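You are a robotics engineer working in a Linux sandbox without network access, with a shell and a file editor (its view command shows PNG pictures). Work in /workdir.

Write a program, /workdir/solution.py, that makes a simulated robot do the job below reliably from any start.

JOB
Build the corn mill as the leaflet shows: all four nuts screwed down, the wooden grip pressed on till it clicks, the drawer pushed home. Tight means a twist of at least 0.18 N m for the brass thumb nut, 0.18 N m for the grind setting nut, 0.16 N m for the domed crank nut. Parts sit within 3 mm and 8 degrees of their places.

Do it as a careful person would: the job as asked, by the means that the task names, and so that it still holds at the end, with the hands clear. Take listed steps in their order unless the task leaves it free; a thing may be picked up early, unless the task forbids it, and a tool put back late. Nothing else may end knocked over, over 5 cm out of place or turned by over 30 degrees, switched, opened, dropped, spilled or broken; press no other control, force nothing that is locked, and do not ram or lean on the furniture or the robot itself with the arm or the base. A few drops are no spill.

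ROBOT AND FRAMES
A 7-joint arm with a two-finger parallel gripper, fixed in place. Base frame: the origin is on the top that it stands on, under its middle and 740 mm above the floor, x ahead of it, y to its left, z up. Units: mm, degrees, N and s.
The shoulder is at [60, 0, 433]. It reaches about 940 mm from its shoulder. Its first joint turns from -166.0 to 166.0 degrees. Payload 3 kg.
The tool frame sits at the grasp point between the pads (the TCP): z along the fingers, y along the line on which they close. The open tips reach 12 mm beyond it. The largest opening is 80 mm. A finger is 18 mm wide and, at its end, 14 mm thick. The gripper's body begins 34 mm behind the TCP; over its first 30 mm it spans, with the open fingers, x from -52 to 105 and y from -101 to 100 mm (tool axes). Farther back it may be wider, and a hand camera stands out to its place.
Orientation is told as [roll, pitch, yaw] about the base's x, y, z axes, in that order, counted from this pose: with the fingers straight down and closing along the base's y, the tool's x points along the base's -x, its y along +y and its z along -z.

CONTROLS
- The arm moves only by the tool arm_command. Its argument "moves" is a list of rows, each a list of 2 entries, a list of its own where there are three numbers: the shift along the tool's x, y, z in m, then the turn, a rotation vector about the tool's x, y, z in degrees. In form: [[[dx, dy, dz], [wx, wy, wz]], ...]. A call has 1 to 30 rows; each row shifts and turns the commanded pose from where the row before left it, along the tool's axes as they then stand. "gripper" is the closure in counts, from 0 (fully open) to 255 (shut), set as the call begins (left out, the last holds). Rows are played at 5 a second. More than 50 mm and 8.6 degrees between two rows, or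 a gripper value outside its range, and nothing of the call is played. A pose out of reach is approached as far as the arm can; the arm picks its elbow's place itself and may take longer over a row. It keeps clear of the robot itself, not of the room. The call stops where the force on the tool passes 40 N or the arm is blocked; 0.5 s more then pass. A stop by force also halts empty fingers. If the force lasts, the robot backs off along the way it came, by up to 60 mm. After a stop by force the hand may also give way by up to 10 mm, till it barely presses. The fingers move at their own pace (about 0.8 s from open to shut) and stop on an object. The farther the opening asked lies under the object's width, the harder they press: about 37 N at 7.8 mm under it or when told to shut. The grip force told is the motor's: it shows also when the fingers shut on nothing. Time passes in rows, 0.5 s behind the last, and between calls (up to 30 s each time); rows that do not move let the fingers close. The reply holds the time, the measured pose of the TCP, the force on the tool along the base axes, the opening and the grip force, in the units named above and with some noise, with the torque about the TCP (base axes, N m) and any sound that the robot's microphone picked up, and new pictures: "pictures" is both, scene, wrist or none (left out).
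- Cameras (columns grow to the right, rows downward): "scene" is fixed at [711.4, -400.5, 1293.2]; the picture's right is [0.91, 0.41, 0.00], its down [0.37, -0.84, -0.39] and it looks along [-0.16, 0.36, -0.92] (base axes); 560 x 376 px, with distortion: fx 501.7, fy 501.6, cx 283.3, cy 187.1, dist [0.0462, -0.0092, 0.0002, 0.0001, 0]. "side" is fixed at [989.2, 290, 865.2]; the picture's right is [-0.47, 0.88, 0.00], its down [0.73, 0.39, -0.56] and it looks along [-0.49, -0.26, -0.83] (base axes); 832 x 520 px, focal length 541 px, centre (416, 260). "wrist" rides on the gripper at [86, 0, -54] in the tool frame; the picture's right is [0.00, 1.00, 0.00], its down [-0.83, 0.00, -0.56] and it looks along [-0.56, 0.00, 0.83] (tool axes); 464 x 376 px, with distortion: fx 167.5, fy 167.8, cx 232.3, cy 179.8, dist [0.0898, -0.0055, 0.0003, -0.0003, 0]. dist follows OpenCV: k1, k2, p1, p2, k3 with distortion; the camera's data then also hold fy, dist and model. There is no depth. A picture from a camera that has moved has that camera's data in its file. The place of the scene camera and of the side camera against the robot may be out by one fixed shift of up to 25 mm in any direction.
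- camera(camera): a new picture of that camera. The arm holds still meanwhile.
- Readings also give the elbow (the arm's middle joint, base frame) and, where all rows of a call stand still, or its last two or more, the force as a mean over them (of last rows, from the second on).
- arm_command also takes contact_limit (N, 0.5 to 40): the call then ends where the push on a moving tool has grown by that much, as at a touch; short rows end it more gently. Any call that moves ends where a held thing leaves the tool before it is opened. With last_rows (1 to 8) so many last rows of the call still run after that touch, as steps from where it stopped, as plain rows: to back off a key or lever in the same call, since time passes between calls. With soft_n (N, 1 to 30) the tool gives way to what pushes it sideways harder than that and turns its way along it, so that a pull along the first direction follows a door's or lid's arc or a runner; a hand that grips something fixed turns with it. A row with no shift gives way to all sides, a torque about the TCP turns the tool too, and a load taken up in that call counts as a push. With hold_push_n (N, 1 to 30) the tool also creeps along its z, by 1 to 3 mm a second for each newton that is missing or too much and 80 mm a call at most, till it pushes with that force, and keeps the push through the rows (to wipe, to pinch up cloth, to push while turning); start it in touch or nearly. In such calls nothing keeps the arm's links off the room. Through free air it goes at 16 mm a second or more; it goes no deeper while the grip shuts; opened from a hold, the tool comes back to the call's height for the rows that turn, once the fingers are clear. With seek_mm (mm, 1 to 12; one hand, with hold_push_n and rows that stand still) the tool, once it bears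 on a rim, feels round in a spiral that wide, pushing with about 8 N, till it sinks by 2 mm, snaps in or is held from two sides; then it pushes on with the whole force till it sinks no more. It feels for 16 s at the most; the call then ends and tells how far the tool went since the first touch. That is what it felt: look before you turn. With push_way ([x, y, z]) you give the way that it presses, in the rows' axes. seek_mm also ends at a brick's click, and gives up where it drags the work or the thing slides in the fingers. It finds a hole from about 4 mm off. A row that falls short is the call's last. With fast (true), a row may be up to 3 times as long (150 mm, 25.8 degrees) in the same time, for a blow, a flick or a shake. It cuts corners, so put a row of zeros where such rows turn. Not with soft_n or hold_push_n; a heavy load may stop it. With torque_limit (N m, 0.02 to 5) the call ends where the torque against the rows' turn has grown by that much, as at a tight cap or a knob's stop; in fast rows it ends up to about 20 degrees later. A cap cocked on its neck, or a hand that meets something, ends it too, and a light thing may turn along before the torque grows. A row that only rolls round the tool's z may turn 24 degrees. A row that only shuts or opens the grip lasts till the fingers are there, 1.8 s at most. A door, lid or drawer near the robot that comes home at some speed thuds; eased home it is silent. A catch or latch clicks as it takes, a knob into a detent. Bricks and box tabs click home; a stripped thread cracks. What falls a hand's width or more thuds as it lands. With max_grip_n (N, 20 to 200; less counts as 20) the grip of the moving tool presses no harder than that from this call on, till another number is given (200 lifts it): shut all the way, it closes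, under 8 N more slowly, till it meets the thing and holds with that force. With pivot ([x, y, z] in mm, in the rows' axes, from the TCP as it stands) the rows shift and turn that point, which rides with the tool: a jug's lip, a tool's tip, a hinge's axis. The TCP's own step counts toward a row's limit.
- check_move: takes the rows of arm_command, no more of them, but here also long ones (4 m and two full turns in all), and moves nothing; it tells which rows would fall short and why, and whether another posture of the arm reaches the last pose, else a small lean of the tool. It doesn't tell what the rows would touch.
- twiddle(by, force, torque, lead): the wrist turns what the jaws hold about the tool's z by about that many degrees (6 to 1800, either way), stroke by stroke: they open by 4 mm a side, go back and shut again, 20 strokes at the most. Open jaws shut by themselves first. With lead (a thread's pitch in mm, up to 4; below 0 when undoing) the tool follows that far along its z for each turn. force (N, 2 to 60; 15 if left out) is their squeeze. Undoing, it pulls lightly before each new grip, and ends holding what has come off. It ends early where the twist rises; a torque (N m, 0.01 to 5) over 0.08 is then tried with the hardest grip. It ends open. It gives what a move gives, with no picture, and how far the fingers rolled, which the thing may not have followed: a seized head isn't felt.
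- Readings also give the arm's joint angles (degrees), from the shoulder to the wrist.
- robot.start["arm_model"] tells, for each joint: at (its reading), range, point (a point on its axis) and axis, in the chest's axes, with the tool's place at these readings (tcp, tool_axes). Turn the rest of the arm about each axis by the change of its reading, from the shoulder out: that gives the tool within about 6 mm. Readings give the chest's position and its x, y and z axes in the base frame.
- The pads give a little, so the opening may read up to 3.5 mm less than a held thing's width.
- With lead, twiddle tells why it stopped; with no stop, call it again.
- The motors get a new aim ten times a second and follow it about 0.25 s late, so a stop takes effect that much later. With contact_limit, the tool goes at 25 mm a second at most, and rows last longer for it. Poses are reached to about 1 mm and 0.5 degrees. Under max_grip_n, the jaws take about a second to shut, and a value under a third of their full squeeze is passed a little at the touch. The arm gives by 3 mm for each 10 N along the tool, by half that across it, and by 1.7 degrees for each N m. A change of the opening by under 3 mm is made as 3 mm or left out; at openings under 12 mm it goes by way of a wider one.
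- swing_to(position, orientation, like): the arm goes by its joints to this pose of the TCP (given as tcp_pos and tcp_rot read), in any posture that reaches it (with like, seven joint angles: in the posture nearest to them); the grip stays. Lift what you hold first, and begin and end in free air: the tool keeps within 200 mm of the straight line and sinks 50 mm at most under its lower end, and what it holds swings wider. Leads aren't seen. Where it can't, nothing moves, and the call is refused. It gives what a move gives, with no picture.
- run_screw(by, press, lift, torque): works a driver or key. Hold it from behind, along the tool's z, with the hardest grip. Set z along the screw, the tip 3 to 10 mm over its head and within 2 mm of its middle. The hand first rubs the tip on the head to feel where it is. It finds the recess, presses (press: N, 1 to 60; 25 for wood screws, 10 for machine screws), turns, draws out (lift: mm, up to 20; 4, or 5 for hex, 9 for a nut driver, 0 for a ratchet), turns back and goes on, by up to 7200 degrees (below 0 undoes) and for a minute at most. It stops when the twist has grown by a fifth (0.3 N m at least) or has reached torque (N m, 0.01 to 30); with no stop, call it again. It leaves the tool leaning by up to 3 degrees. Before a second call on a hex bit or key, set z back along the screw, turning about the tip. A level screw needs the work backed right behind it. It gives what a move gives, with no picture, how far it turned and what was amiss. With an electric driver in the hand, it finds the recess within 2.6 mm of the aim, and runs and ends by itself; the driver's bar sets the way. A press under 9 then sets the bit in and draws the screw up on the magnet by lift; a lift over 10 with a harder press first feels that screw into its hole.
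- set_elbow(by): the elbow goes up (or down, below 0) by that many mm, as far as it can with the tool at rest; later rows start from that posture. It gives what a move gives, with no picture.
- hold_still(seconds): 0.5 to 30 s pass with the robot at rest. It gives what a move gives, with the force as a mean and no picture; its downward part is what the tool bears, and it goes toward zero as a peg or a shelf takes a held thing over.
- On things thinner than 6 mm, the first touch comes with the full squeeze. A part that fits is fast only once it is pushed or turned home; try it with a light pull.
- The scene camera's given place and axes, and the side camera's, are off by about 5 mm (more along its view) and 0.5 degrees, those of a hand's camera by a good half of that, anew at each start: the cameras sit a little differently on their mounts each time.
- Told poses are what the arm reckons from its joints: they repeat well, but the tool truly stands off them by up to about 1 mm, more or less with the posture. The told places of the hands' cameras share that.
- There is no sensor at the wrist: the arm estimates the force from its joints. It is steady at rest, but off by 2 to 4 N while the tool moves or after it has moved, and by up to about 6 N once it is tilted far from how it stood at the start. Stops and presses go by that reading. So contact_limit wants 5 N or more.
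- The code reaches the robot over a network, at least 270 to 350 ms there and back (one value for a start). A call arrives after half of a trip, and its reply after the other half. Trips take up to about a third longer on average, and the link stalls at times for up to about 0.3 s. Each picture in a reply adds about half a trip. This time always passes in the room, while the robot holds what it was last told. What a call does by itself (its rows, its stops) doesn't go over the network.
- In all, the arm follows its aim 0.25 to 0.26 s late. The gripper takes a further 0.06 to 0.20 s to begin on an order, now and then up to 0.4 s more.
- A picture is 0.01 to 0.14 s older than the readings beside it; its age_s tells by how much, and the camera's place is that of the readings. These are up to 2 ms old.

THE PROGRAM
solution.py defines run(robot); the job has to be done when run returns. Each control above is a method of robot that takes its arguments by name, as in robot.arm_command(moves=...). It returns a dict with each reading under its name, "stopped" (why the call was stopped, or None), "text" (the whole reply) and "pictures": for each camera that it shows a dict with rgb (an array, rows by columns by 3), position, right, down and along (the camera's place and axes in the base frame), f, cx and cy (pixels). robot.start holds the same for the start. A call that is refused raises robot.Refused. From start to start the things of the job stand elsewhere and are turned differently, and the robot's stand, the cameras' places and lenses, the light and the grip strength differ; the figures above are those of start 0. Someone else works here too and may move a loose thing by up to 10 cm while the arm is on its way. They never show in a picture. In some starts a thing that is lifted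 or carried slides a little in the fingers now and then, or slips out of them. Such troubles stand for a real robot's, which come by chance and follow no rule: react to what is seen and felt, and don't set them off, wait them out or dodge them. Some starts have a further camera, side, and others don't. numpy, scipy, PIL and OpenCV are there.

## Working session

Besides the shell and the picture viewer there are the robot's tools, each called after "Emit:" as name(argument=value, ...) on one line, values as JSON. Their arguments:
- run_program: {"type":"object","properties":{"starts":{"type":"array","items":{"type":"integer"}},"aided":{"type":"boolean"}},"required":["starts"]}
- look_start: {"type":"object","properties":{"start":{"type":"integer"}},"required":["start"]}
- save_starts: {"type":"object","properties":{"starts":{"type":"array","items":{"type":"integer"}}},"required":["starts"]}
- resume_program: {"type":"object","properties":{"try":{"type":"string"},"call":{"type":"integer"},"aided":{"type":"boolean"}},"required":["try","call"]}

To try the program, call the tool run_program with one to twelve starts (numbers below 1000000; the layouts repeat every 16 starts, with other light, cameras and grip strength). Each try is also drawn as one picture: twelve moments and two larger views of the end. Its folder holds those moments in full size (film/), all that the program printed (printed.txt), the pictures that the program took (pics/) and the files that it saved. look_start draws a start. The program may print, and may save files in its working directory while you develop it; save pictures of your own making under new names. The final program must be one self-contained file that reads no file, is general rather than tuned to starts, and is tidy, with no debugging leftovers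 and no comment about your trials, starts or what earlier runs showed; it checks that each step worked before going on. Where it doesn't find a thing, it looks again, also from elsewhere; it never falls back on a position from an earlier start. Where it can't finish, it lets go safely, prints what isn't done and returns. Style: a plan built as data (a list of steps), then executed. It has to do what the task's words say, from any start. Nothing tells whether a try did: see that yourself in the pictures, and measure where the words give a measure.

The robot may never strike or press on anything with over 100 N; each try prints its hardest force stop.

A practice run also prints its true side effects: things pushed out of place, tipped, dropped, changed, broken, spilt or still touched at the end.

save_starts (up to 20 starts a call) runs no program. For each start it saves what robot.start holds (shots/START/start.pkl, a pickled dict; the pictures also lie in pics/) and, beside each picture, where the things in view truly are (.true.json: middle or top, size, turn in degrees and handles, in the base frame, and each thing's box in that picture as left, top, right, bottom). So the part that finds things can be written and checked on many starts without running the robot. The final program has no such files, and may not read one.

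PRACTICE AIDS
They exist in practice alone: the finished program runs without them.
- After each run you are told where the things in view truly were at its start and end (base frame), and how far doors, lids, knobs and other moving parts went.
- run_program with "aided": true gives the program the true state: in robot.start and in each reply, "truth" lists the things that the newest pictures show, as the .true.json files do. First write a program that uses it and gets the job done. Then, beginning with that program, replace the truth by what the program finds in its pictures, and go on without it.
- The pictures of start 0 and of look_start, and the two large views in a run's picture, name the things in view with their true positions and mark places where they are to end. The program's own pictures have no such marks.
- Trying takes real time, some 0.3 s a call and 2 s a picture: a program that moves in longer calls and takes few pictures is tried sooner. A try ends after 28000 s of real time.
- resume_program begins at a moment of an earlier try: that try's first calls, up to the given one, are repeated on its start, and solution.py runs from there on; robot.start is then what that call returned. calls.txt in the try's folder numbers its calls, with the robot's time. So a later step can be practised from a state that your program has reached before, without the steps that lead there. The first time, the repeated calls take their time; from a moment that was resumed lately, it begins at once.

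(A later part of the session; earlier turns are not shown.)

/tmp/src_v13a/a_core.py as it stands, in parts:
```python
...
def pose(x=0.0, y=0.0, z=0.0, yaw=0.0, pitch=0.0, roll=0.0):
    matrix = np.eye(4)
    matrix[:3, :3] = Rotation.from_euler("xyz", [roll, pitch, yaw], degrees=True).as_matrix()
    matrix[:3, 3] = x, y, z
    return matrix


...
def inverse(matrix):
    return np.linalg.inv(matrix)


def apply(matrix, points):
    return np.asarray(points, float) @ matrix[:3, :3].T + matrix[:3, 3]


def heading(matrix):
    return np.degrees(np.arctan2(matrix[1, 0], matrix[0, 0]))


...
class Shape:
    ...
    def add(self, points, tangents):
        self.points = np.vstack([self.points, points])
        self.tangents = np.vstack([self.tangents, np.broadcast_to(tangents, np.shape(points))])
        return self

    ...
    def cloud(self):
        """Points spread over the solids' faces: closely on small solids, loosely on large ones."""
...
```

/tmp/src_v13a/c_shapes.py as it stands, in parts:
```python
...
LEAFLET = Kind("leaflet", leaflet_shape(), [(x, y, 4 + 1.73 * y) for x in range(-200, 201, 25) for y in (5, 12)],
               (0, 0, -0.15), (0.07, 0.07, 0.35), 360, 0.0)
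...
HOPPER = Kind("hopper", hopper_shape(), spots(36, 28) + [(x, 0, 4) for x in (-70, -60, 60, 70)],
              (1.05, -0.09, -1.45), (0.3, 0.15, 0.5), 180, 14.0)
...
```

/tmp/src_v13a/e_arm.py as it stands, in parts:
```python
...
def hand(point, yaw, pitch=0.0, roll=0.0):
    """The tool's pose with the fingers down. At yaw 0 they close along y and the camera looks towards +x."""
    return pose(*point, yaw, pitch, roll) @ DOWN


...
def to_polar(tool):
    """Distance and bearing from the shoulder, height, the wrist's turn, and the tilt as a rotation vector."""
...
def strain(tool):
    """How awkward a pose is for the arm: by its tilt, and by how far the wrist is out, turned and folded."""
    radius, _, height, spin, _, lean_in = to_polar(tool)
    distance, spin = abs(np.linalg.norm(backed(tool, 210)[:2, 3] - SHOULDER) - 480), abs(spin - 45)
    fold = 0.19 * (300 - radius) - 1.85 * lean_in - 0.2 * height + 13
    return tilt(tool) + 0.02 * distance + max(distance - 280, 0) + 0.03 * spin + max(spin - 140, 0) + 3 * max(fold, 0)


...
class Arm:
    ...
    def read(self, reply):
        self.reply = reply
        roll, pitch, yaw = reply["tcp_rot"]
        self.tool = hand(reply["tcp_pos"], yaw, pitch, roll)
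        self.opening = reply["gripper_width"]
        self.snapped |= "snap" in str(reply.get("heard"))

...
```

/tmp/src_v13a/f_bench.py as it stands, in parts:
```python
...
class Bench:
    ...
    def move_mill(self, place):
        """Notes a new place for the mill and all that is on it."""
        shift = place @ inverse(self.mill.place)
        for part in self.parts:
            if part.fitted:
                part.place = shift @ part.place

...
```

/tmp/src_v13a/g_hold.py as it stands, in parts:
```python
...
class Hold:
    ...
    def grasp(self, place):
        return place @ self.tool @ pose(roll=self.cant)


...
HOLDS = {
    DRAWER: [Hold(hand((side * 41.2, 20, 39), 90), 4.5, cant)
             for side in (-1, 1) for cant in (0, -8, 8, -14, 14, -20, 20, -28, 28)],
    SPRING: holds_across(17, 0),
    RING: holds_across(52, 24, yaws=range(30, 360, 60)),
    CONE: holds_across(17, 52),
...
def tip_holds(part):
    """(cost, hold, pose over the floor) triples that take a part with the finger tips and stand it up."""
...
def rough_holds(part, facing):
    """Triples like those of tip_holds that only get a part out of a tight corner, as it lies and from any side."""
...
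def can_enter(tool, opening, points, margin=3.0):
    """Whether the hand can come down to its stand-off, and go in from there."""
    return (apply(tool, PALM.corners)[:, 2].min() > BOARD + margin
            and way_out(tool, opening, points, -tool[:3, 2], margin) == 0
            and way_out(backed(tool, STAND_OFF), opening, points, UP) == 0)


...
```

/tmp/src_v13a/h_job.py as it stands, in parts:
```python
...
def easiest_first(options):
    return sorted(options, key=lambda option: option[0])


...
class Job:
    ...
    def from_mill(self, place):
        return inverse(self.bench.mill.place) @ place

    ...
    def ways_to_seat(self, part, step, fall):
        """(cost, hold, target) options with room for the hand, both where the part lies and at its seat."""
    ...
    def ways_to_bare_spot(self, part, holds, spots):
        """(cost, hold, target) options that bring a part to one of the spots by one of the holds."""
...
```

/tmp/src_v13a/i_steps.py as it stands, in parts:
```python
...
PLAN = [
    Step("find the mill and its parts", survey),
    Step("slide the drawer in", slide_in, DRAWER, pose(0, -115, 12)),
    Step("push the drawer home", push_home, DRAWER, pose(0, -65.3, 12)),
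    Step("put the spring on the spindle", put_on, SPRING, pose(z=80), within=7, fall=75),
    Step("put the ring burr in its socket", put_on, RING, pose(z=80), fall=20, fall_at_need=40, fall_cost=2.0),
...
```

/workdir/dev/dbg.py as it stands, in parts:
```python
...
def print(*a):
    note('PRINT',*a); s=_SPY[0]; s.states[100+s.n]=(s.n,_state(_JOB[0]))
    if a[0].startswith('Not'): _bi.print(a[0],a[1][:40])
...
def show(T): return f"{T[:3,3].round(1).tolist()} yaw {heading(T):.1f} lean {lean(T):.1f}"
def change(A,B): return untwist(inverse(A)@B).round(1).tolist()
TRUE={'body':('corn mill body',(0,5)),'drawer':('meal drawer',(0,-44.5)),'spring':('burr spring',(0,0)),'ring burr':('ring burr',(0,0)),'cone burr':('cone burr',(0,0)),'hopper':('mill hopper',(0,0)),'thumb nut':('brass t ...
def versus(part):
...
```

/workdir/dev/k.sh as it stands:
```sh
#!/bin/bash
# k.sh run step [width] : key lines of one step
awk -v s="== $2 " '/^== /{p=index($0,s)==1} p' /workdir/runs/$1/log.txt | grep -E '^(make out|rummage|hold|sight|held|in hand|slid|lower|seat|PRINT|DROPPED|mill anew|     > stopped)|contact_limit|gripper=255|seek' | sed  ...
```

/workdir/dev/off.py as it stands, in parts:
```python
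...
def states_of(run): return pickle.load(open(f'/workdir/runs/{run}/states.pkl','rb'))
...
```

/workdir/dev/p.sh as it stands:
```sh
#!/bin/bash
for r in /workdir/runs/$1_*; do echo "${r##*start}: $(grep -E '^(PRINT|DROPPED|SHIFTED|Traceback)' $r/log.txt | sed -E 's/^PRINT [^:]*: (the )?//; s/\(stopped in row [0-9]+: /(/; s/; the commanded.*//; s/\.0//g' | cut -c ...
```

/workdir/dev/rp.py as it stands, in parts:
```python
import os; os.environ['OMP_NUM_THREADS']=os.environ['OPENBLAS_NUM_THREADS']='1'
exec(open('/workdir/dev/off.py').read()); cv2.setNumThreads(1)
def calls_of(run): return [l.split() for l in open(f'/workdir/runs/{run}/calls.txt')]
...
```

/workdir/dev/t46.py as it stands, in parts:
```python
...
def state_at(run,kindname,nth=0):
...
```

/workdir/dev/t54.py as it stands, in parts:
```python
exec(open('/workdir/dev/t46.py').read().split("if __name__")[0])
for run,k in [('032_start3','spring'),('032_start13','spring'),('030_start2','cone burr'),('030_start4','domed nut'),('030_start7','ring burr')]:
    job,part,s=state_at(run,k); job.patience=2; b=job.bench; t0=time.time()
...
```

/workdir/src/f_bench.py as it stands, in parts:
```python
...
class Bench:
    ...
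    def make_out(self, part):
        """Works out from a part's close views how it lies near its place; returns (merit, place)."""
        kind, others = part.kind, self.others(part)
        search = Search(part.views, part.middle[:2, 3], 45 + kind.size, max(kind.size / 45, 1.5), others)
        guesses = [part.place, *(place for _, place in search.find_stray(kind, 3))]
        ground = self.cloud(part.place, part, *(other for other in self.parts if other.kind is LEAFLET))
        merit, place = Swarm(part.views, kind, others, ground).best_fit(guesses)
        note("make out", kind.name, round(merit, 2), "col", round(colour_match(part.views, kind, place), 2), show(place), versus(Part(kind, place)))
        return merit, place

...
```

Emit:
run_program(starts=[0,1,2,3,4,5,6,9,11,12,14,15], aided=true)

```text
start 0: the program ran to its end; ended at 629 s after 274 calls; force stops 0; side effects: none; picture: runs/033_start0/film.png
truly, at the start (base frame, mm): corn mill body middle [528.0, -86.0, 96.0], turned -165.0 degrees; meal drawer middle [835.0, 38.0, 31.0], turned -177.0 degrees; burr spring middle [332.0, -8.0, 16.0], turned -176.0 degrees; ring burr middle [709.0, 55.0, 20.0], turned -177.0 degrees; cone burr middle [341.0, -122.0, 35.0], turned -176.0 degrees; mill hopper middle [787.0, -96.0, 35.0], turned -177.0 degrees; mill crank middle [254.0, 51.0, 32.0], turned -176.0 degrees; brass thumb nut middle [262.0, -13.0, 16.0], turned -176.0 degrees; brass thumb nut middle [193.0, -19.0, 16.0], turned -176.0 degrees; grind setting nut middle [271.0, -118.0, 16.0], turned -176.0 degrees; domed crank nut middle [713.0, -15.0, 19.0], turned -177.0 degrees; wooden crank grip middle [201.0, -123.0, 27.0], turned -176.0 degrees
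truly, at the end (base frame, mm): corn mill body middle [528.0, -86.0, 96.0], turned -165.0 degrees; meal drawer middle [835.0, 38.0, 31.0], turned -177.0 degrees; burr spring middle [529.0, -90.0, 88.0], turned -154.0 degrees; ring burr middle [530.0, -91.0, 92.0], turned -105.0 degrees; cone burr middle [529.0, -91.0, 123.0], turned -98.0 degrees; mill hopper middle [530.0, -90.0, 125.0], turned -165.0 degrees; mill crank middle [254.0, 51.0, 32.0], turned -176.0 degrees; brass thumb nut middle [449.0, -112.0, 123.0], turned -159.0 degrees; brass thumb nut middle [610.0, -69.0, 123.0], turned 139.0 degrees; grind setting nut middle [529.0, -90.0, 166.0], turned -130.0 degrees; domed crank nut middle [713.0, -15.0, 19.0], turned -177.0 degrees; wooden crank grip middle [201.0, -123.0, 27.0], turned -176.0 degrees; corn mill leaflet middle [580.0, -315.0, 133.0], turned 180.0 degrees; mill crank board middle [265.0, -48.0, 9.0], turned -176.0 degrees

start 1: the program ran to its end; ended at 887 s after 350 calls; force stops 0; side effects: none; picture: runs/033_start1/film.png
truly, at the start (base frame, mm): corn mill body middle [603.0, -89.0, 96.0], turned -169.0 degrees; meal drawer middle [919.0, 18.0, 31.0], turned -180.0 degrees; burr spring middle [415.0, 3.0, 16.0], turned -179.0 degrees; ring burr middle [794.0, 40.0, 20.0], turned -180.0 degrees; cone burr middle [418.0, -111.0, 35.0], turned -179.0 degrees; mill hopper middle [864.0, -114.0, 35.0], turned -180.0 degrees; mill crank middle [340.0, 67.0, 32.0], turned -179.0 degrees; brass thumb nut middle [345.0, 2.0, 16.0], turned -179.0 degrees; brass thumb nut middle [275.0, 0.0, 16.0], turned -179.0 degrees; grind setting nut middle [348.0, -103.0, 16.0], turned -179.0 degrees; domed crank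 nut middle [794.0, -30.0, 19.0], turned -180.0 degrees; wooden crank grip middle [278.0, -105.0, 27.0], turned -179.0 degrees; corn mill leaflet middle [567.0, -315.0, 133.0], turned -178.0 degrees; green hose middle [127.0, -303.0, 12.0]; green hose plug middle [142.0, -165.0, 16.0], turned -75.0 degrees; green hose plug middle [104.0, -166.0, 16.0], turned -98.0 degrees
truly, at the end (base frame, mm): corn mill body middle [603.0, -89.0, 96.0], turned -169.0 degrees; meal drawer middle [919.0, 18.0, 31.0], turned -180.0 degrees; burr spring middle [604.0, -94.0, 88.0], turned 166.0 degrees; ring burr middle [603.0, -93.0, 92.0], turned -109.0 degrees; cone burr middle [604.0, -94.0, 123.0], turned -175.0 degrees; mill hopper middle [603.0, -93.0, 125.0], turned -169.0 degrees; mill crank middle [613.0, -145.0, 175.0], turned -79.0 degrees; brass thumb nut middle [345.0, 1.0, 16.0], turned -176.0 degrees; brass thumb nut middle [275.0, 0.0, 16.0], turned -179.0 degrees; grind setting nut middle [604.0, -93.0, 157.0], turned 173.0 degrees; domed crank nut middle [604.0, -93.0, 195.0], turned 160.0 degrees; wooden crank grip middle [278.0, -105.0, 27.0], turned -179.0 degrees; corn mill leaflet middle [567.0, -315.0, 133.0], turned -178.0 degrees; mill crank board middle [346.0, -33.0, 9.0], turned -179.0 degrees

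start 2: the program ran to its end; ended at 1903 s after 623 calls; force stops 0; side effects: mill nut0 on the floor; picture: runs/033_start2/film.png
truly, at the start (base frame, mm): corn mill body middle [223.0, -488.0, 96.0], turned 138.0 degrees; meal drawer middle [539.0, -621.0, 31.0], turned 141.0 degrees; burr spring middle [191.0, -274.0, 16.0], turned 133.0 degrees; ring burr middle [457.0, -524.0, 20.0], turned 141.0 degrees; cone burr middle [107.0, -352.0, 35.0], turned 133.0 degrees; mill hopper middle [413.0, -689.0, 35.0], turned 141.0 degrees; mill crank middle [188.0, -175.0, 32.0], turned 133.0 degrees; brass thumb nut middle [143.0, -222.0, 16.0], turned 133.0 degrees; brass thumb nut middle [95.0, -171.0, 16.0], turned 133.0 degrees; grind setting nut middle [66.0, -294.0, 16.0], turned 133.0 degrees; domed crank nut middle [412.0, -579.0, 19.0], turned 141.0 degrees; wooden crank grip middle [19.0, -243.0, 27.0], turned 133.0 degrees; mill crank board middle [118.0, -246.0, 9.0], turned 133.0 degrees; corn mill leaflet middle [88.0, -655.0, 133.0], turned 133.0 degrees
truly, at the end (base frame, mm): corn mill body middle [223.0, -488.0, 96.0], turned 138.0 degrees; meal drawer middle [539.0, -621.0, 31.0], turned 141.0 degrees; burr spring middle [219.0, -492.0, 88.0], turned 92.0 degrees; ring burr middle [219.0, -492.0, 92.0], turned 78.0 degrees; cone burr middle [219.0, -492.0, 123.0], turned 121.0 degrees; mill hopper middle [220.0, -492.0, 125.0], turned 139.0 degrees; mill crank middle [188.0, -176.0, 32.0], turned 133.0 degrees; brass thumb nut middle [1091.0, 1102.0, -732.0], turned -142.0 degrees; brass thumb nut middle [95.0, -171.0, 16.0], turned 133.0 degrees; grind setting nut middle [66.0, -294.0, 16.0], turned 133.0 degrees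; domed crank nut middle [412.0, -579.0, 19.0], turned 141.0 degrees; wooden crank grip middle [19.0, -243.0, 27.0], turned 133.0 degrees; corn mill leaflet middle [88.0, -655.0, 133.0], turned 133.0 degrees; mill crank board middle [118.0, -246.0, 9.0], turned 133.0 degrees
Not done: set the first thumb nut on its stud; set

start 3: the program ran to its end; ended at 1614 s after 608 calls; force stops 0; side effects: none; picture: runs/033_start3/film.png
truly, at the start (base frame, mm): corn mill body middle [211.0, -475.0, 96.0], turned 132.0 degrees; meal drawer middle [547.0, -658.0, 31.0], turned 119.0 degrees; burr spring middle [196.0, -267.0, 16.0], turned 134.0 degrees; ring burr middle [507.0, -537.0, 20.0], turned 119.0 degrees; cone burr middle [113.0, -347.0, 35.0], turned 134.0 degrees; mill hopper middle [405.0, -674.0, 35.0], turned 119.0 degrees; mill crank middle [193.0, -169.0, 32.0], turned 134.0 degrees; brass thumb nut middle [148.0, -217.0, 16.0], turned 134.0 degrees; brass thumb nut middle [100.0, -166.0, 16.0], turned 134.0 degrees; grind setting nut middle [72.0, -289.0, 16.0], turned 134.0 degrees; domed crank nut middle [446.0, -571.0, 19.0], turned 119.0 degrees; wooden crank grip middle [23.0, -238.0, 27.0], turned 134.0 degrees; mill crank board middle [122.0, -241.0, 9.0], turned 134.0 degrees; corn mill leaflet middle [103.0, -660.0, 133.0], turned 135.0 degrees
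truly, at the end (base frame, mm): corn mill body middle [211.0, -475.0, 96.0], turned 132.0 degrees; meal drawer middle [552.0, -659.0, 31.0], turned 120.0 degrees; burr spring middle [206.0, -478.0, 88.0], turned 140.0 degrees; ring burr middle [207.0, -479.0, 92.0], turned 132.0 degrees; cone burr middle [207.0, -479.0, 123.0], turned 146.0 degrees; mill hopper middle [208.0, -479.0, 125.0], turned 133.0 degrees; mill crank middle [168.0, -514.0, 175.0], turned -138.0 degrees; brass thumb nut middle [148.0, -217.0, 16.0], turned 134.0 degrees; brass thumb nut middle [100.0, -166.0, 16.0], turned 134.0 degrees; grind setting nut middle [207.0, -479.0, 157.0], turned -143.0 degrees; domed crank nut middle [207.0, -479.0, 195.0], turned 102.0 degrees; wooden crank grip middle [24.0, -238.0, 27.0], turned 134.0 degrees; corn mill leaflet middle [103.0, -660.0, 133.0], turned 135.0 degrees; mill crank board middle [122.0, -241.0, 9.0], turned 134.0 degrees

start 4: the program ran to its end; ended at 1237 s after 475 calls; force stops 0; side effects: none; picture: runs/033_start4/film.png
truly, at the start (base frame, mm): corn mill body middle [575.0, -122.0, 96.0], turned -175.0 degrees; meal drawer middle [895.0, -40.0, 31.0], turned 177.0 degrees; burr spring middle [389.0, -35.0, 16.0], turned 178.0 degrees; ring burr middle [772.0, -10.0, 20.0], turned 177.0 degrees; cone burr middle [386.0, -150.0, 35.0], turned 178.0 degrees; mill hopper middle [833.0, -169.0, 35.0], turned 177.0 degrees; mill crank middle [318.0, 32.0, 32.0], turned 178.0 degrees; brass thumb nut middle [319.0, -33.0, 16.0], turned 178.0 degrees; brass thumb nut middle [249.0, -31.0, 16.0], turned 178.0 degrees; grind setting nut middle [316.0, -138.0, 16.0], turned 178.0 degrees; domed crank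 nut middle [768.0, -80.0, 19.0], turned 177.0 degrees; wooden crank grip middle [246.0, -136.0, 27.0], turned 178.0 degrees; mill crank board middle [318.0, -68.0, 9.0], turned 178.0 degrees; corn mill leaflet middle [615.0, -380.0, 133.0], turned -179.0 degrees
truly, at the end (base frame, mm): corn mill body middle [575.0, -122.0, 96.0], turned -175.0 degrees; meal drawer middle [895.0, -40.0, 31.0], turned 177.0 degrees; burr spring middle [575.0, -127.0, 88.0], turned -112.0 degrees; ring burr middle [576.0, -127.0, 92.0], turned -115.0 degrees; cone burr middle [576.0, -127.0, 123.0], turned -159.0 degrees; mill hopper middle [576.0, -128.0, 125.0], turned -175.0 degrees; mill crank middle [318.0, 32.0, 32.0], turned 178.0 degrees; brass thumb nut middle [493.0, -135.0, 123.0], turned 78.0 degrees; brass thumb nut middle [659.0, -120.0, 123.0], turned 49.0 degrees; grind setting nut middle [576.0, -127.0, 166.0], turned -1.0 degrees; domed crank nut middle [768.0, -80.0, 19.0], turned 177.0 degrees; wooden crank grip middle [246.0, -136.0, 27.0], turned 178.0 degrees; corn mill leaflet middle [615.0, -380.0, 133.0], turned -179.0 degrees; mill crank board middle [318.0, -68.0, 9.0], turned 178.0 degrees

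start 5: the program ran to its end; ended at 2067 s after 725 calls; force stops 0; side effects: none; picture: runs/033_start5/film.png
truly, at the start (base frame, mm): corn mill body middle [574.0, -125.0, 96.0], turned -177.0 degrees; meal drawer middle [907.0, 13.0, 31.0], turned -177.0 degrees; burr spring middle [412.0, -17.0, 16.0], turned 180.0 degrees; ring burr middle [781.0, 30.0, 20.0], turned -177.0 degrees; cone burr middle [412.0, -132.0, 35.0], turned 180.0 degrees; mill hopper middle [859.0, -121.0, 35.0], turned -177.0 degrees; mill crank middle [339.0, 49.0, 32.0], turned 180.0 degrees; brass thumb nut middle [342.0, -16.0, 16.0], turned 180.0 degrees; brass thumb nut middle [272.0, -16.0, 16.0], turned 180.0 degrees; grind setting nut middle [342.0, -121.0, 16.0], turned 180.0 degrees; domed crank nut middle [785.0, -40.0, 19.0], turned -177.0 degrees; wooden crank grip middle [272.0, -121.0, 27.0], turned 180.0 degrees; mill crank board middle [342.0, -51.0, 9.0], turned 180.0 degrees; corn mill leaflet middle [549.0, -349.0, 133.0], turned 180.0 degrees
truly, at the end (base frame, mm): corn mill body middle [563.0, -125.0, 96.0], turned -177.0 degrees; meal drawer middle [907.0, 13.0, 31.0], turned -177.0 degrees; burr spring middle [564.0, -129.0, 88.0], turned -155.0 degrees; ring burr middle [563.0, -130.0, 92.0], turned -177.0 degrees; cone burr middle [563.0, -130.0, 123.0], turned -147.0 degrees; mill hopper middle [710.0, -211.0, 25.0], turned 178.0 degrees; mill crank middle [339.0, 49.0, 32.0], turned 180.0 degrees; brass thumb nut middle [342.0, -16.0, 16.0], turned 180.0 degrees; brass thumb nut middle [272.0, -16.0, 16.0], turned 180.0 degrees; grind setting nut middle [342.0, -121.0, 16.0], turned 180.0 degrees; domed crank nut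 middle [785.0, -40.0, 19.0], turned -177.0 degrees; wooden crank grip middle [272.0, -121.0, 27.0], turned 180.0 degrees; corn mill leaflet middle [549.0, -350.0, 133.0], turned 180.0 degrees; mill hopper board middle [856.0, -51.0, 7.0], turned -177.0 degrees
Not done: put the hopper on its studs; set the fir

start 6: the program ran to its end; ended at 747 s after 300 calls; force stops 0; side effects: none; picture: runs/033_start6/film.png
truly, at the start (base frame, mm): corn mill body middle [584.0, -112.0, 96.0], turned -174.0 degrees; meal drawer middle [896.0, 14.0, 31.0], turned -180.0 degrees; burr spring middle [397.0, -17.0, 16.0], turned -180.0 degrees; ring burr middle [771.0, 36.0, 20.0], turned -180.0 degrees; cone burr middle [397.0, -132.0, 35.0], turned -180.0 degrees; mill hopper middle [842.0, -118.0, 35.0], turned -180.0 degrees; mill crank middle [323.0, 48.0, 32.0], turned -180.0 degrees; brass thumb nut middle [327.0, -17.0, 16.0], turned -180.0 degrees; brass thumb nut middle [257.0, -18.0, 16.0], turned -180.0 degrees; grind setting nut middle [327.0, -122.0, 16.0], turned -180.0 degrees; domed crank nut middle [772.0, -34.0, 19.0], turned -180.0 degrees; wooden crank grip middle [257.0, -123.0, 27.0], turned -180.0 degrees
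truly, at the end (base frame, mm): corn mill body middle [583.0, -112.0, 96.0], turned -174.0 degrees; meal drawer middle [896.0, 14.0, 31.0], turned -180.0 degrees; burr spring middle [584.0, -117.0, 88.0], turned -165.0 degrees; ring burr middle [584.0, -118.0, 92.0], turned 126.0 degrees; cone burr middle [584.0, -117.0, 123.0], turned 178.0 degrees; mill hopper middle [583.0, -117.0, 125.0], turned -175.0 degrees; mill crank middle [588.0, -170.0, 176.0], turned -84.0 degrees; brass thumb nut middle [327.0, -17.0, 16.0], turned -180.0 degrees; brass thumb nut middle [257.0, -18.0, 16.0], turned -180.0 degrees; grind setting nut middle [584.0, -117.0, 157.0], turned -160.0 degrees; domed crank nut middle [584.0, -117.0, 195.0], turned 141.0 degrees; wooden crank grip middle [235.0, -129.0, 21.0], turned 150.0 degrees; corn mill leaflet middle [544.0, -362.0, 133.0], turned -176.0 degrees; mill crank board middle [327.0, -52.0, 9.0], turned -180.0 degrees

start 9: the program ran to its end; ended at 788 s after 325 calls; force stops 0; side effects: none; picture: runs/033_start9/film.png
truly, at the start (base frame, mm): corn mill body middle [582.0, -116.0, 96.0], turned -171.0 degrees; meal drawer middle [910.0, -29.0, 31.0], turned 176.0 degrees; burr spring middle [411.0, -22.0, 16.0], turned 179.0 degrees; ring burr middle [787.0, 3.0, 20.0], turned 176.0 degrees; cone burr middle [410.0, -137.0, 35.0], turned 179.0 degrees; mill hopper middle [846.0, -157.0, 35.0], turned 176.0 degrees; mill crank middle [339.0, 44.0, 32.0], turned 179.0 degrees; brass thumb nut middle [341.0, -21.0, 16.0], turned 179.0 degrees; brass thumb nut middle [271.0, -20.0, 16.0], turned 179.0 degrees; grind setting nut middle [340.0, -126.0, 16.0], turned 179.0 degrees; domed crank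 nut middle [782.0, -67.0, 19.0], turned 176.0 degrees; wooden crank grip middle [270.0, -125.0, 27.0], turned 179.0 degrees; corn mill leaflet middle [556.0, -363.0, 133.0], turned 174.0 degrees; mill crank board middle [341.0, -56.0, 9.0], turned 179.0 degrees
truly, at the end (base frame, mm): corn mill body middle [582.0, -116.0, 96.0], turned -171.0 degrees; meal drawer middle [910.0, -29.0, 31.0], turned 176.0 degrees; burr spring middle [583.0, -120.0, 88.0], turned -143.0 degrees; ring burr middle [583.0, -121.0, 92.0], turned 69.0 degrees; cone burr middle [583.0, -121.0, 123.0], turned -177.0 degrees; mill hopper middle [583.0, -121.0, 125.0], turned -172.0 degrees; mill crank middle [339.0, 44.0, 32.0], turned 179.0 degrees; brass thumb nut middle [501.0, -133.0, 123.0], turned -128.0 degrees; brass thumb nut middle [665.0, -108.0, 123.0], turned 168.0 degrees; grind setting nut middle [583.0, -121.0, 166.0], turned -161.0 degrees; domed crank nut middle [782.0, -67.0, 19.0], turned 176.0 degrees; wooden crank grip middle [270.0, -125.0, 27.0], turned 179.0 degrees; corn mill leaflet middle [556.0, -363.0, 133.0], turned 174.0 degrees; mill crank board middle [341.0, -56.0, 9.0], turned 179.0 degrees

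start 11: the program ran to its end; ended at 601 s after 255 calls; force stops 0; side effects: none; picture: runs/033_start11/film.png
truly, at the start (base frame, mm): corn mill body middle [596.0, -126.0, 96.0], turned 177.0 degrees; meal drawer middle [902.0, -5.0, 31.0], turned -180.0 degrees; burr spring middle [402.0, -34.0, 16.0], turned -180.0 degrees; ring burr middle [777.0, 17.0, 20.0], turned -180.0 degrees; cone burr middle [402.0, -149.0, 35.0], turned -180.0 degrees; mill hopper middle [847.0, -137.0, 35.0], turned -180.0 degrees; mill crank middle [328.0, 31.0, 32.0], turned -180.0 degrees; brass thumb nut middle [332.0, -34.0, 16.0], turned -180.0 degrees; brass thumb nut middle [262.0, -35.0, 16.0], turned -180.0 degrees; grind setting nut middle [332.0, -139.0, 16.0], turned -180.0 degrees; domed crank nut middle [777.0, -53.0, 19.0], turned -180.0 degrees; wooden crank grip middle [262.0, -140.0, 27.0], turned -180.0 degrees; mill crank board middle [332.0, -69.0, 9.0], turned -180.0 degrees
truly, at the end (base frame, mm): corn mill body middle [596.0, -126.0, 96.0], turned 177.0 degrees; meal drawer middle [902.0, -5.0, 31.0], turned -180.0 degrees; burr spring middle [596.0, -131.0, 88.0], turned -174.0 degrees; ring burr middle [596.0, -131.0, 92.0], turned 117.0 degrees; cone burr middle [595.0, -131.0, 123.0], turned -118.0 degrees; mill hopper middle [596.0, -130.0, 125.0], turned 177.0 degrees; mill crank middle [328.0, 31.0, 32.0], turned -180.0 degrees; brass thumb nut middle [513.0, -126.0, 123.0], turned 177.0 degrees; brass thumb nut middle [679.0, -136.0, 123.0], turned -153.0 degrees; grind setting nut middle [596.0, -131.0, 166.0], turned -28.0 degrees; domed crank nut middle [777.0, -53.0, 19.0], turned -180.0 degrees; wooden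 crank grip middle [262.0, -140.0, 27.0], turned -180.0 degrees; corn mill leaflet middle [633.0, -379.0, 133.0], turned -172.0 degrees; mill crank board middle [332.0, -69.0, 9.0], turned -180.0 degrees

start 12: the program ran to its end; ended at 2306 s after 779 calls; force stops 0; side effects: mill nut1 on the floor; picture: runs/033_start12/film.png
truly, at the start (base frame, mm): corn mill body middle [262.0, -520.0, 96.0], turned 147.0 degrees; meal drawer middle [552.0, -688.0, 31.0], turned 131.0 degrees; burr spring middle [205.0, -327.0, 16.0], turned 132.0 degrees; ring burr middle [488.0, -578.0, 20.0], turned 131.0 degrees; cone burr middle [119.0, -403.0, 35.0], turned 132.0 degrees; mill hopper middle [417.0, -733.0, 35.0], turned 131.0 degrees; mill crank middle [205.0, -229.0, 32.0], turned 132.0 degrees; brass thumb nut middle [158.0, -274.0, 16.0], turned 132.0 degrees; brass thumb nut middle [112.0, -222.0, 16.0], turned 132.0 degrees; grind setting nut middle [80.0, -344.0, 16.0], turned 132.0 degrees; domed crank nut middle [435.0, -624.0, 19.0], turned 131.0 degrees; wooden crank grip middle [33.0, -292.0, 27.0], turned 132.0 degrees; green hose middle [-215.0, -304.0, 12.0]; corn mill leaflet middle [112.0, -713.0, 133.0], turned 127.0 degrees
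truly, at the end (base frame, mm): corn mill body middle [262.0, -520.0, 96.0], turned 147.0 degrees; meal drawer middle [552.0, -688.0, 31.0], turned 131.0 degrees; burr spring middle [260.0, -524.0, 88.0], turned 123.0 degrees; ring burr middle [260.0, -524.0, 92.0], turned 27.0 degrees; cone burr middle [259.0, -525.0, 123.0], turned 128.0 degrees; mill hopper middle [261.0, -524.0, 125.0], turned 147.0 degrees; mill crank middle [205.0, -229.0, 32.0], turned 132.0 degrees; brass thumb nut middle [190.0, -479.0, 123.0], turned 130.0 degrees; brass thumb nut middle [684.0, -1003.0, -732.0], turned -169.0 degrees; grind setting nut middle [80.0, -344.0, 16.0], turned 132.0 degrees; domed crank nut middle [435.0, -624.0, 19.0], turned 131.0 degrees; wooden crank grip middle [33.0, -292.0, 27.0], turned 132.0 degrees; corn mill leaflet middle [112.0, -713.0, 133.0], turned 127.0 degrees; mill hopper board middle [470.0, -687.0, 7.0], turned 131.0 degrees
Not done: set the second thumb nut on its stud; se

start 14: the program ran to its end; ended at 555 s after 215 calls; force stops 0; side effects: none; picture: runs/033_start14/film.png
truly, at the start (base frame, mm): corn mill body middle [555.0, -104.0, 96.0], turned 180.0 degrees; meal drawer middle [883.0, 20.0, 31.0], turned 180.0 degrees; burr spring middle [374.0, -27.0, 16.0], turned -175.0 degrees; ring burr middle [758.0, 43.0, 20.0], turned 180.0 degrees; cone burr middle [384.0, -142.0, 35.0], turned -175.0 degrees; mill hopper middle [828.0, -112.0, 35.0], turned 180.0 degrees; mill crank middle [296.0, 32.0, 32.0], turned -175.0 degrees; brass thumb nut middle [305.0, -33.0, 16.0], turned -175.0 degrees; brass thumb nut middle [235.0, -38.0, 16.0], turned -175.0 degrees; grind setting nut middle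 [313.0, -137.0, 16.0], turned -175.0 degrees; domed crank nut middle [758.0, -27.0, 19.0], turned 180.0 degrees; wooden crank grip middle [243.0, -143.0, 27.0], turned -175.0 degrees; corn mill leaflet middle [559.0, -334.0, 133.0], turned -176.0 degrees; green hose middle [103.0, -349.0, 12.0]; green hose plug middle [110.0, -210.0, 16.0], turned -71.0 degrees; green hose plug middle [72.0, -213.0, 16.0], turned -95.0 degrees
truly, at the end (base frame, mm): corn mill body middle [555.0, -104.0, 96.0], turned 180.0 degrees; meal drawer middle [883.0, 20.0, 31.0], turned 180.0 degrees; burr spring middle [555.0, -109.0, 88.0], turned -174.0 degrees; ring burr middle [555.0, -109.0, 92.0], turned 120.0 degrees; cone burr middle [439.0, -219.0, 13.0], turned -47.0 degrees; mill hopper middle [828.0, -112.0, 35.0], turned 180.0 degrees; mill crank middle [296.0, 32.0, 32.0], turned -175.0 degrees; brass thumb nut middle [305.0, -33.0, 16.0], turned -175.0 degrees; brass thumb nut middle [235.0, -38.0, 16.0], turned -175.0 degrees; grind setting nut middle [313.0, -137.0, 16.0], turned -175.0 degrees; domed crank nut middle [758.0, -27.0, 19.0], turned 180.0 degrees; wooden crank grip middle [243.0, -143.0, 27.0], turned -175.0 degrees; corn mill leaflet middle [559.0, -334.0, 133.0], turned -176.0 degrees; mill hopper board middle [828.0, -42.0, 7.0], turned 180.0 degrees
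Not done: put the cone burr on the spindle; put th

start 15: the program ran to its end; ended at 624 s after 257 calls; force stops 0; side effects: none; picture: runs/033_start15/film.png
truly, at the start (base frame, mm): corn mill body middle [574.0, -208.0, 96.0], turned -175.0 degrees; meal drawer middle [896.0, -93.0, 31.0], turned 177.0 degrees; burr spring middle [395.0, -69.0, 16.0], turned 176.0 degrees; ring burr middle [772.0, -63.0, 20.0], turned 177.0 degrees; cone burr middle [387.0, -184.0, 35.0], turned 176.0 degrees; mill hopper middle [834.0, -221.0, 35.0], turned 177.0 degrees; mill crank middle [326.0, 0.0, 32.0], turned 176.0 degrees; brass thumb nut middle [325.0, -65.0, 16.0], turned 176.0 degrees; brass thumb nut middle [255.0, -60.0, 16.0], turned 176.0 degrees; grind setting nut middle [318.0, -170.0, 16.0], turned 176.0 degrees; domed crank nut middle [768.0, -133.0, 19.0], turned 177.0 degrees; wooden crank grip middle [248.0, -165.0, 27.0], turned 176.0 degrees; mill crank board middle [323.0, -100.0, 9.0], turned 176.0 degrees
truly, at the end (base frame, mm): corn mill body middle [573.0, -208.0, 96.0], turned -175.0 degrees; meal drawer middle [896.0, -93.0, 31.0], turned 177.0 degrees; burr spring middle [574.0, -212.0, 88.0], turned -172.0 degrees; ring burr middle [574.0, -213.0, 92.0], turned 125.0 degrees; cone burr middle [574.0, -212.0, 123.0], turned -179.0 degrees; mill hopper middle [574.0, -212.0, 125.0], turned -175.0 degrees; mill crank middle [326.0, 0.0, 32.0], turned 176.0 degrees; brass thumb nut middle [491.0, -220.0, 123.0], turned 52.0 degrees; brass thumb nut middle [657.0, -206.0, 123.0], turned -139.0 degrees; grind setting nut middle [574.0, -213.0, 166.0], turned -149.0 degrees; domed crank nut middle [768.0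, -133.0, 19.0], turned 177.0 degrees; wooden crank grip middle [248.0, -165.0, 27.0], turned 176.0 degrees; corn mill leaflet middle [547.0, -421.0, 133.0], turned 179.0 degrees; mill crank board middle [323.0, -100.0, 9.0], turned 176.0 degrees
```

```bash
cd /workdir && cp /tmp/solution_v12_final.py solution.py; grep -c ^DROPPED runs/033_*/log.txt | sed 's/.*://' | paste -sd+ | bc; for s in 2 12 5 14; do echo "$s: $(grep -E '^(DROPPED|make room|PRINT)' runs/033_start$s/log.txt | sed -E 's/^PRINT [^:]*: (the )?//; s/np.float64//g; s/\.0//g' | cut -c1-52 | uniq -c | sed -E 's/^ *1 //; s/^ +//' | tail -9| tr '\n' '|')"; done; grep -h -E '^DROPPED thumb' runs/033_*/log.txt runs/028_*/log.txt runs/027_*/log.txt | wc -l
```

```text
2: DROPPED spring 5 17 [209,-363,95]|spring slipped out|thumb nut is no longer where it was|DROPPED thumb nut 6 14 [213,-386,110]|thumb nut slipped out|thumb nut is no longer where it was|thumb nut is not to be seen|thumb nut is no longer where it was|set the first thumb nut on its stud; set the second |
12: ring burr does not sit on its seat|DROPPED thumb nut 21 27 [352,-508,152]|thumb nut slipped out|4 thumb nut is no longer where it was|set the second thumb nut on its stud; set the grind |
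5: make room [] False -143 87|hopper lies where the hand cannot get at it|make room [] False -143 86|hopper lies where the hand cannot get at it|make room [] False -143 86|hopper lies where the hand cannot get at it|2 make room [] False -144 86|hopper lies where the hand cannot get at it|put the hopper on its studs; set the first thumb nut|
14: DROPPED cone burr 11 15 [527,-119,208]|cone burr does not sit on its seat|4 cone burr lies where the hand cannot get at it|put the cone burr on the spindle; put the hopper on |
11bash: bc: command not found
```

```bash
cd /workdir && cat > dev/t55.py <<'E'
exec(open('/workdir/dev/off.py').read())
import re,os
rows=[]
for f in sorted(glob.glob('/workdir/runs/0[23]*/log.txt')):
    run=f.split('/')[-2]; L=open(f).read().split('\n')
    if not any(l.startswith('DROPPED') for l in L): continue
    st=states_of(run); mill=[v[1]['parts'][0][1] for k,v in sorted(st.items()) if v[1]['parts']][0]
    for i,l in enumerate(L):
        m=re.match(r'DROPPED (\D+) (\d+) (\d+) (\[.*\])',l)
        if not m: continue
        at=apply(inverse(mill),eval(m[4])); end=None; res='ok'; n=0
        for x in L[i+1:]:
            if x.startswith('== '): break
            k=re.match(r'make out '+m[1]+r' .*?(\[.*?\]) yaw.*TRUE(\[.*?\])',x)
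            if k and end is None: end=apply(inverse(mill),np.add(eval(k[1]),eval(k[2])))
            n+=x.startswith('PRINT')
            if x.startswith('PRINT Not done'): res='FAIL'
        rows.append((m[1],run[:3]+'_'+run[9:],at.round().astype(int).tolist(),None if end is None else end.round().astype(int).tolist(),n,res))
import collections
print(collections.Counter((r[1][:3],r[-1]) for r in rows))
for k in ('thumb nut','cone burr','hopper','spring','grind nut','domed nut','wooden grip'):
    print(k+':',' '.join(f"{r[2]}>{r[3]}{'' if r[-1]=='ok' else '!'+r[1][:3]}".replace(' ','') for r in rows if r[0]==k))
E
python3 dev/t55.py
```

```text
Traceback (most recent call last):
  File "/workdir/dev/t55.py", line 15, in <module>
    if k and end is None: end=apply(inverse(mill),np.add(eval(k[1]),eval(k[2])))
                                                         ~~~~^^^^^^
  File "<string>", line 1
    [(0.6,1),(0.59,1),(0.41,53),(0.61,0)] col 0.61 [627.7,108.6,0.0]
                                          ^^^
SyntaxError: invalid syntax
```

```bash
cd /workdir && sed -i "s|r' .\*?(\\\\\[.\*?\\\\\]) yaw|r' .*(\\\\[[^[]*?\\\\]) yaw|" dev/t55.py && grep -n "k=re.match" dev/t55.py && python3 dev/t55.py
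```

```text
14:            k=re.match(r'make out '+m[1]+r' .*(\[[^[]*?\]) yaw.*TRUE(\[.*?\])',x)
Counter({('033', 'ok'): 28, ('023', 'ok'): 21, ('027', 'ok'): 14, ('028', 'ok'): 9, ('023', 'FAIL'): 8, ('028', 'FAIL'): 6, ('027', 'FAIL'): 4, ('033', 'FAIL'): 4})
thumb nut: [187,-36,76]>[267,-70,8] [56,-73,166]>[90,-215,0]!023 [90,-9,142]>[154,-38,8] [182,-110,75]>[218,-137,8] [88,-9,169]>[125,-59,8] [-39,-21,177]>[-1,-18,102]!023 [-13,-33,201]>[83,0,109]!023 [2,-45,202]>[50,-140,0] [124,-63,115]>[139,-81,8] [-66,-9,162]>[-70,-28,80]!028 [-68,-64,152]>[83,0,115]!033 [113,-117,119]>[115,-124,0] [117,-131,76]>[146,-138,8] [74,-74,110]>[306,-156,8]!033 [79,-27,167]>[75,-59,80] [99,-91,100]>[104,-116,0] [118,-110,120]>[127,-113,8] [-82,-9,152]>[-75,-46,80]
cone burr: [150,-16,81]>[184,-26,8] [28,0,207]>[60,-2,78]!028 [56,2,187]>[53,6,80] [66,-1,168]>[83,1,104] [83,21,141]>[128,8,-10] [27,10,208]>[116,110,-15]!033 [156,10,81]>[191,6,8] [9,0,208]>[77,23,67]
hopper: [-102,45,188]>[-138,56,5]!023 [-202,30,141]>[-211,29,7] [-173,55,96]>[-202,57,7] [-215,62,96]>[-253,67,14] [-247,8,84]>[-283,4,14] [-179,22,141]>[-169,20,12] [-85,12,208]>[-105,-1,14] [-210,14,121]>[-217,14,7] [-125,-1,188]>[-149,-2,8] [-138,43,167]>[-172,44,12] [-241,-8,84]>[-270,-41,14] [-149,41,148]>[-189,47,13] [-136,9,167]>[-135,89,-6]!033
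spring: [59,-57,160]>[98,-184,0]!023 [129,-115,78]>[157,-136,8] [67,-47,159]>[122,-160,-3]!027 [146,-102,87]>[178,-118,8] [100,-89,95]>[116,-100,0] [13,-13,206]>[42,-66,80] [93,-89,95]>[119,-107,0] [74,-53,140]>[86,-60,80]
grind nut: [74,-3,162]>[121,-24,0] [15,9,207]>[63,42,80] [122,29,137]>[132,31,-3] [133,-4,137]>[177,-13,8] [91,1,141]>[120,-1,1] [133,-10,137]>[118,-5,-2]!028 [193,-17,75]>[216,-25,8] [168,-16,87]>[189,-23,8] [177,-13,108]>[183,-15,8] [27,8,208]>[64,55,80] [71,2,169]>[144,1,8] [84,7,168]>[447,180,-3] [9,1,208]>[85,-1,109] [225,-26,78]>[241,-33,8]
domed nut: [-71,-22,162]>[-134,-53,0] [-50,-12,186]>[-599,113,-745]!027 [-138,-34,135]>[-119,-36,0]!028
wooden grip: [263,-43,71]>[428,0,-11]!023 [151,52,80]>[213,17,8]
```

```bash
cd /workdir && bash dev/k.sh 033_start5 6 120 | grep -vE 'sight mill' | sed -n 8,26p; cat > dev/t56.py <<'E'
exec(open('/workdir/dev/t46.py').read().split("if __name__")[0])
job,part,s=state_at('033_start5','hopper',-1); job.patience=2; b=job.bench
print(round(s,2),show(job.from_mill(part.place)),[show(job.from_mill(p.place)) for p in b.parts if p.kind is LEAFLET])
pts=b.cloud(part.place,part)
print('enter',[(to_polar(h.grasp(part.place)).round().tolist()) for h in HOLDS[HOPPER] if can_enter(h.grasp(part.place),h.opening,pts)],len(job.ways_to_seat(part,PLAN[6],17)))
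HOLDS[HOPPER]=[Hold(pose(yaw=turn) @ hand((44.6, 0, 43), yaw, pitch), 3.0,cant) for turn in range(0, 360, 15) for yaw in (90, 270) for pitch in (0, -12,12,-25, 25) for cant in (0,-12,12)]
o=job.ways_to_seat(part,PLAN[6],17); print(len(o),[(round(c),h.cant,to_polar(h.grasp(part.place)).round().tolist()) for c,h,t in easiest_first(o)[:6]])
job,part,s=state_at('033_start14','cone burr'); job.patience=2; b=job.bench; home=b.mill.place
print(round(s,2),show(job.from_mill(part.place)),job.from_mill(part.middle)[:3,3].round(),[show(job.from_mill(p.place)) for p in b.parts if p.kind is LEAFLET])
def n(p,spots): return [(len(o),min([round(strain(x[1].grasp(p.place))) for x in o],default=None)) for o in (job.ways_to_bare_spot(p,H,spots) for H in (tip_holds(p),rough_holds(p,heading(b.mill.place))))]
for w in (0,24): b.move_mill(home@pose(-w)); print(w,n(part,b.spots))
E
python3 dev/t56.py
```

```text
DROPPED hopper 9 19 [711,-133,167]
PRINT the hopper slipped out
make out hopper 0.93 col 0.93 [713.4,-216.6,48.7] yaw -2.3 lean 170.8 TRUE[-0.4,3.6,-54.7] y0 tilt170
rummage [(0.31,[703,-217,24]),(0.3,[703,-204,24]),(0.29,[708,-231,25]),(0.28,[726,-216,23]),(0.26,[709,-203,23]),(0.25,[
make out hopper 1.03 col 0.79 [714.5,-216.5,48.5] yaw 177.5 lean 169.5 TRUE[-1.5,3.5,-54.5] y1 tilt170
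make out hopper 0.68 col 0.81 [715,-207.7,-0] yaw -176.1 lean 0 TRUE[-2,-5.3,-6] y-6 tilt170
make out hopper 1.1 col 0.97 [714.8,-216.9,48.2] yaw 177.5 lean 169.7 TRUE[-1.8,3.9,-54.2] y1 tilt170
make out hopper 1.03 col 0.81 [714.3,-216.4,48.3] yaw 177.4 lean 169.6 TRUE[-1.3,3.4,-54.3] y1 tilt170
make out hopper 1.06 col 0.97 [714.6,-216.8,48.5] yaw 177.4 lean 170 TRUE[-1.6,3.8,-54.5] y1 tilt170
#283 arm11 gripper=255 p[692.9,-121.3,294.9] r[0.2,-15.9,177.3] F[-1.8,-0.2,-1.7] w0 g16.7
#284 arm30 contact_limit=15 p[692.4,-120.6,117.6] r[0.1,-15.9,177.3] F[-2.4,-0.3,-1.5] w0 g16.8
#285 arm7 contact_limit=15 p[692,-120.7,82.2] r[-0.1,-16.2,177.3] F[-2,-1,-1.8] w0 g16.3
#286 arm15 contact_limit=38 p[675.7,-120.8,82.2] r[-0.2,-15.1,178.3] F[14.6,-0.8,-8.4] w0 g16.7
mill anew [0.56,0.71,0.71,0.27,0.28,0.29,0.33] [10.8,-0.6,0,0,0,-0.2] TRUE[-0.6,0.3,0] y1
make out hopper 1.05 col 0.9 [708.3,-212.6,44.8] yaw -2.3 lean 174.5 TRUE[1.7,1.6,-49.8] y0 tilt175
rummage [(0.29,[703,-203,23]),(0.29,[715,-210,25]),(0.28,[698,-216,24]),(0.24,[711,-206,22]),(0.24,[690,-198,22]),(0.22,
make out hopper 0.96 col 0.86 [709,-211.2,45.5] yaw 177.9 lean 174.4 TRUE[1,0.2,-50.5] y0 tilt175
make out hopper 0.71 col 0.81 [716.5,-218.2,-0] yaw 3.7 lean 0 TRUE[-6.5,7.2,-5] y-6 tilt175
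make out hopper 0.98 col 0.94 [709,-212.4,45.6] yaw -2.2 lean 174.1 TRUE[1,1.4,-50.6] y0 tilt175
0.6 [-129.4, 91.8, 5.1] yaw 179.7 lean 1.5 ['[19.7, 122.3, 0.0] yaw -3.0 lean 0.0']
enter [[715.0, -18.0, 48.0, -70.0, 1.0, 1.0], [702.0, -16.0, 48.0, 138.0, 1.0, 1.0], [702.0, -16.0, 48.0, 138.0, 18.0, 19.0], [702.0, -16.0, 48.0, 138.0, -15.0, -18.0], [702.0, -16.0, 48.0, -42.0, 1.0, 1.0], [702.0, -16.0, 48.0, -42.0, 18.0, 19.0], [682.0, -15.0, 49.0, 167.0, 1.0, 1.0], [682.0, -15.0, 49.0, 167.0, 7.0, 25.0], [682.0, -15.0, 49.0, -13.0, 7.0, 25.0], [658.0, -15.0, 49.0, 197.0, 1.0, 1.0], [658.0, -15.0, 49.0, 198.0, -6.0, 25.0], [658.0, -15.0, 49.0, 17.0, 1.0, 1.0], [658.0, -15.0, 49.0, 18.0, -6.0, 25.0]] 26
242 [(9, 0, [658.0, -15.0, 49.0, 17.0, 1.0, 1.0]), (10, 0, [670.0, -15.0, 49.0, 2.0, 1.0, 1.0]), (13, 0, [670.0, -15.0, 49.0, 182.0, 1.0, 1.0]), (13, 0, [682.0, -15.0, 49.0, 167.0, 1.0, 1.0]), (13, 0, [692.0, -15.0, 49.0, 153.0, 1.0, 1.0]), (13, 0, [702.0, -16.0, 48.0, 138.0, 1.0, 1.0])]
1.17 [136.9, 125.8, 16.6] yaw 36.3 lean 99.3 [115. 110.  12.] ['[-4.0, 129.2, 0.0] yaw 3.8 lean 0.0']
0 [(0, None), (0, None)]
24 [(0, None), (0, None)]
```

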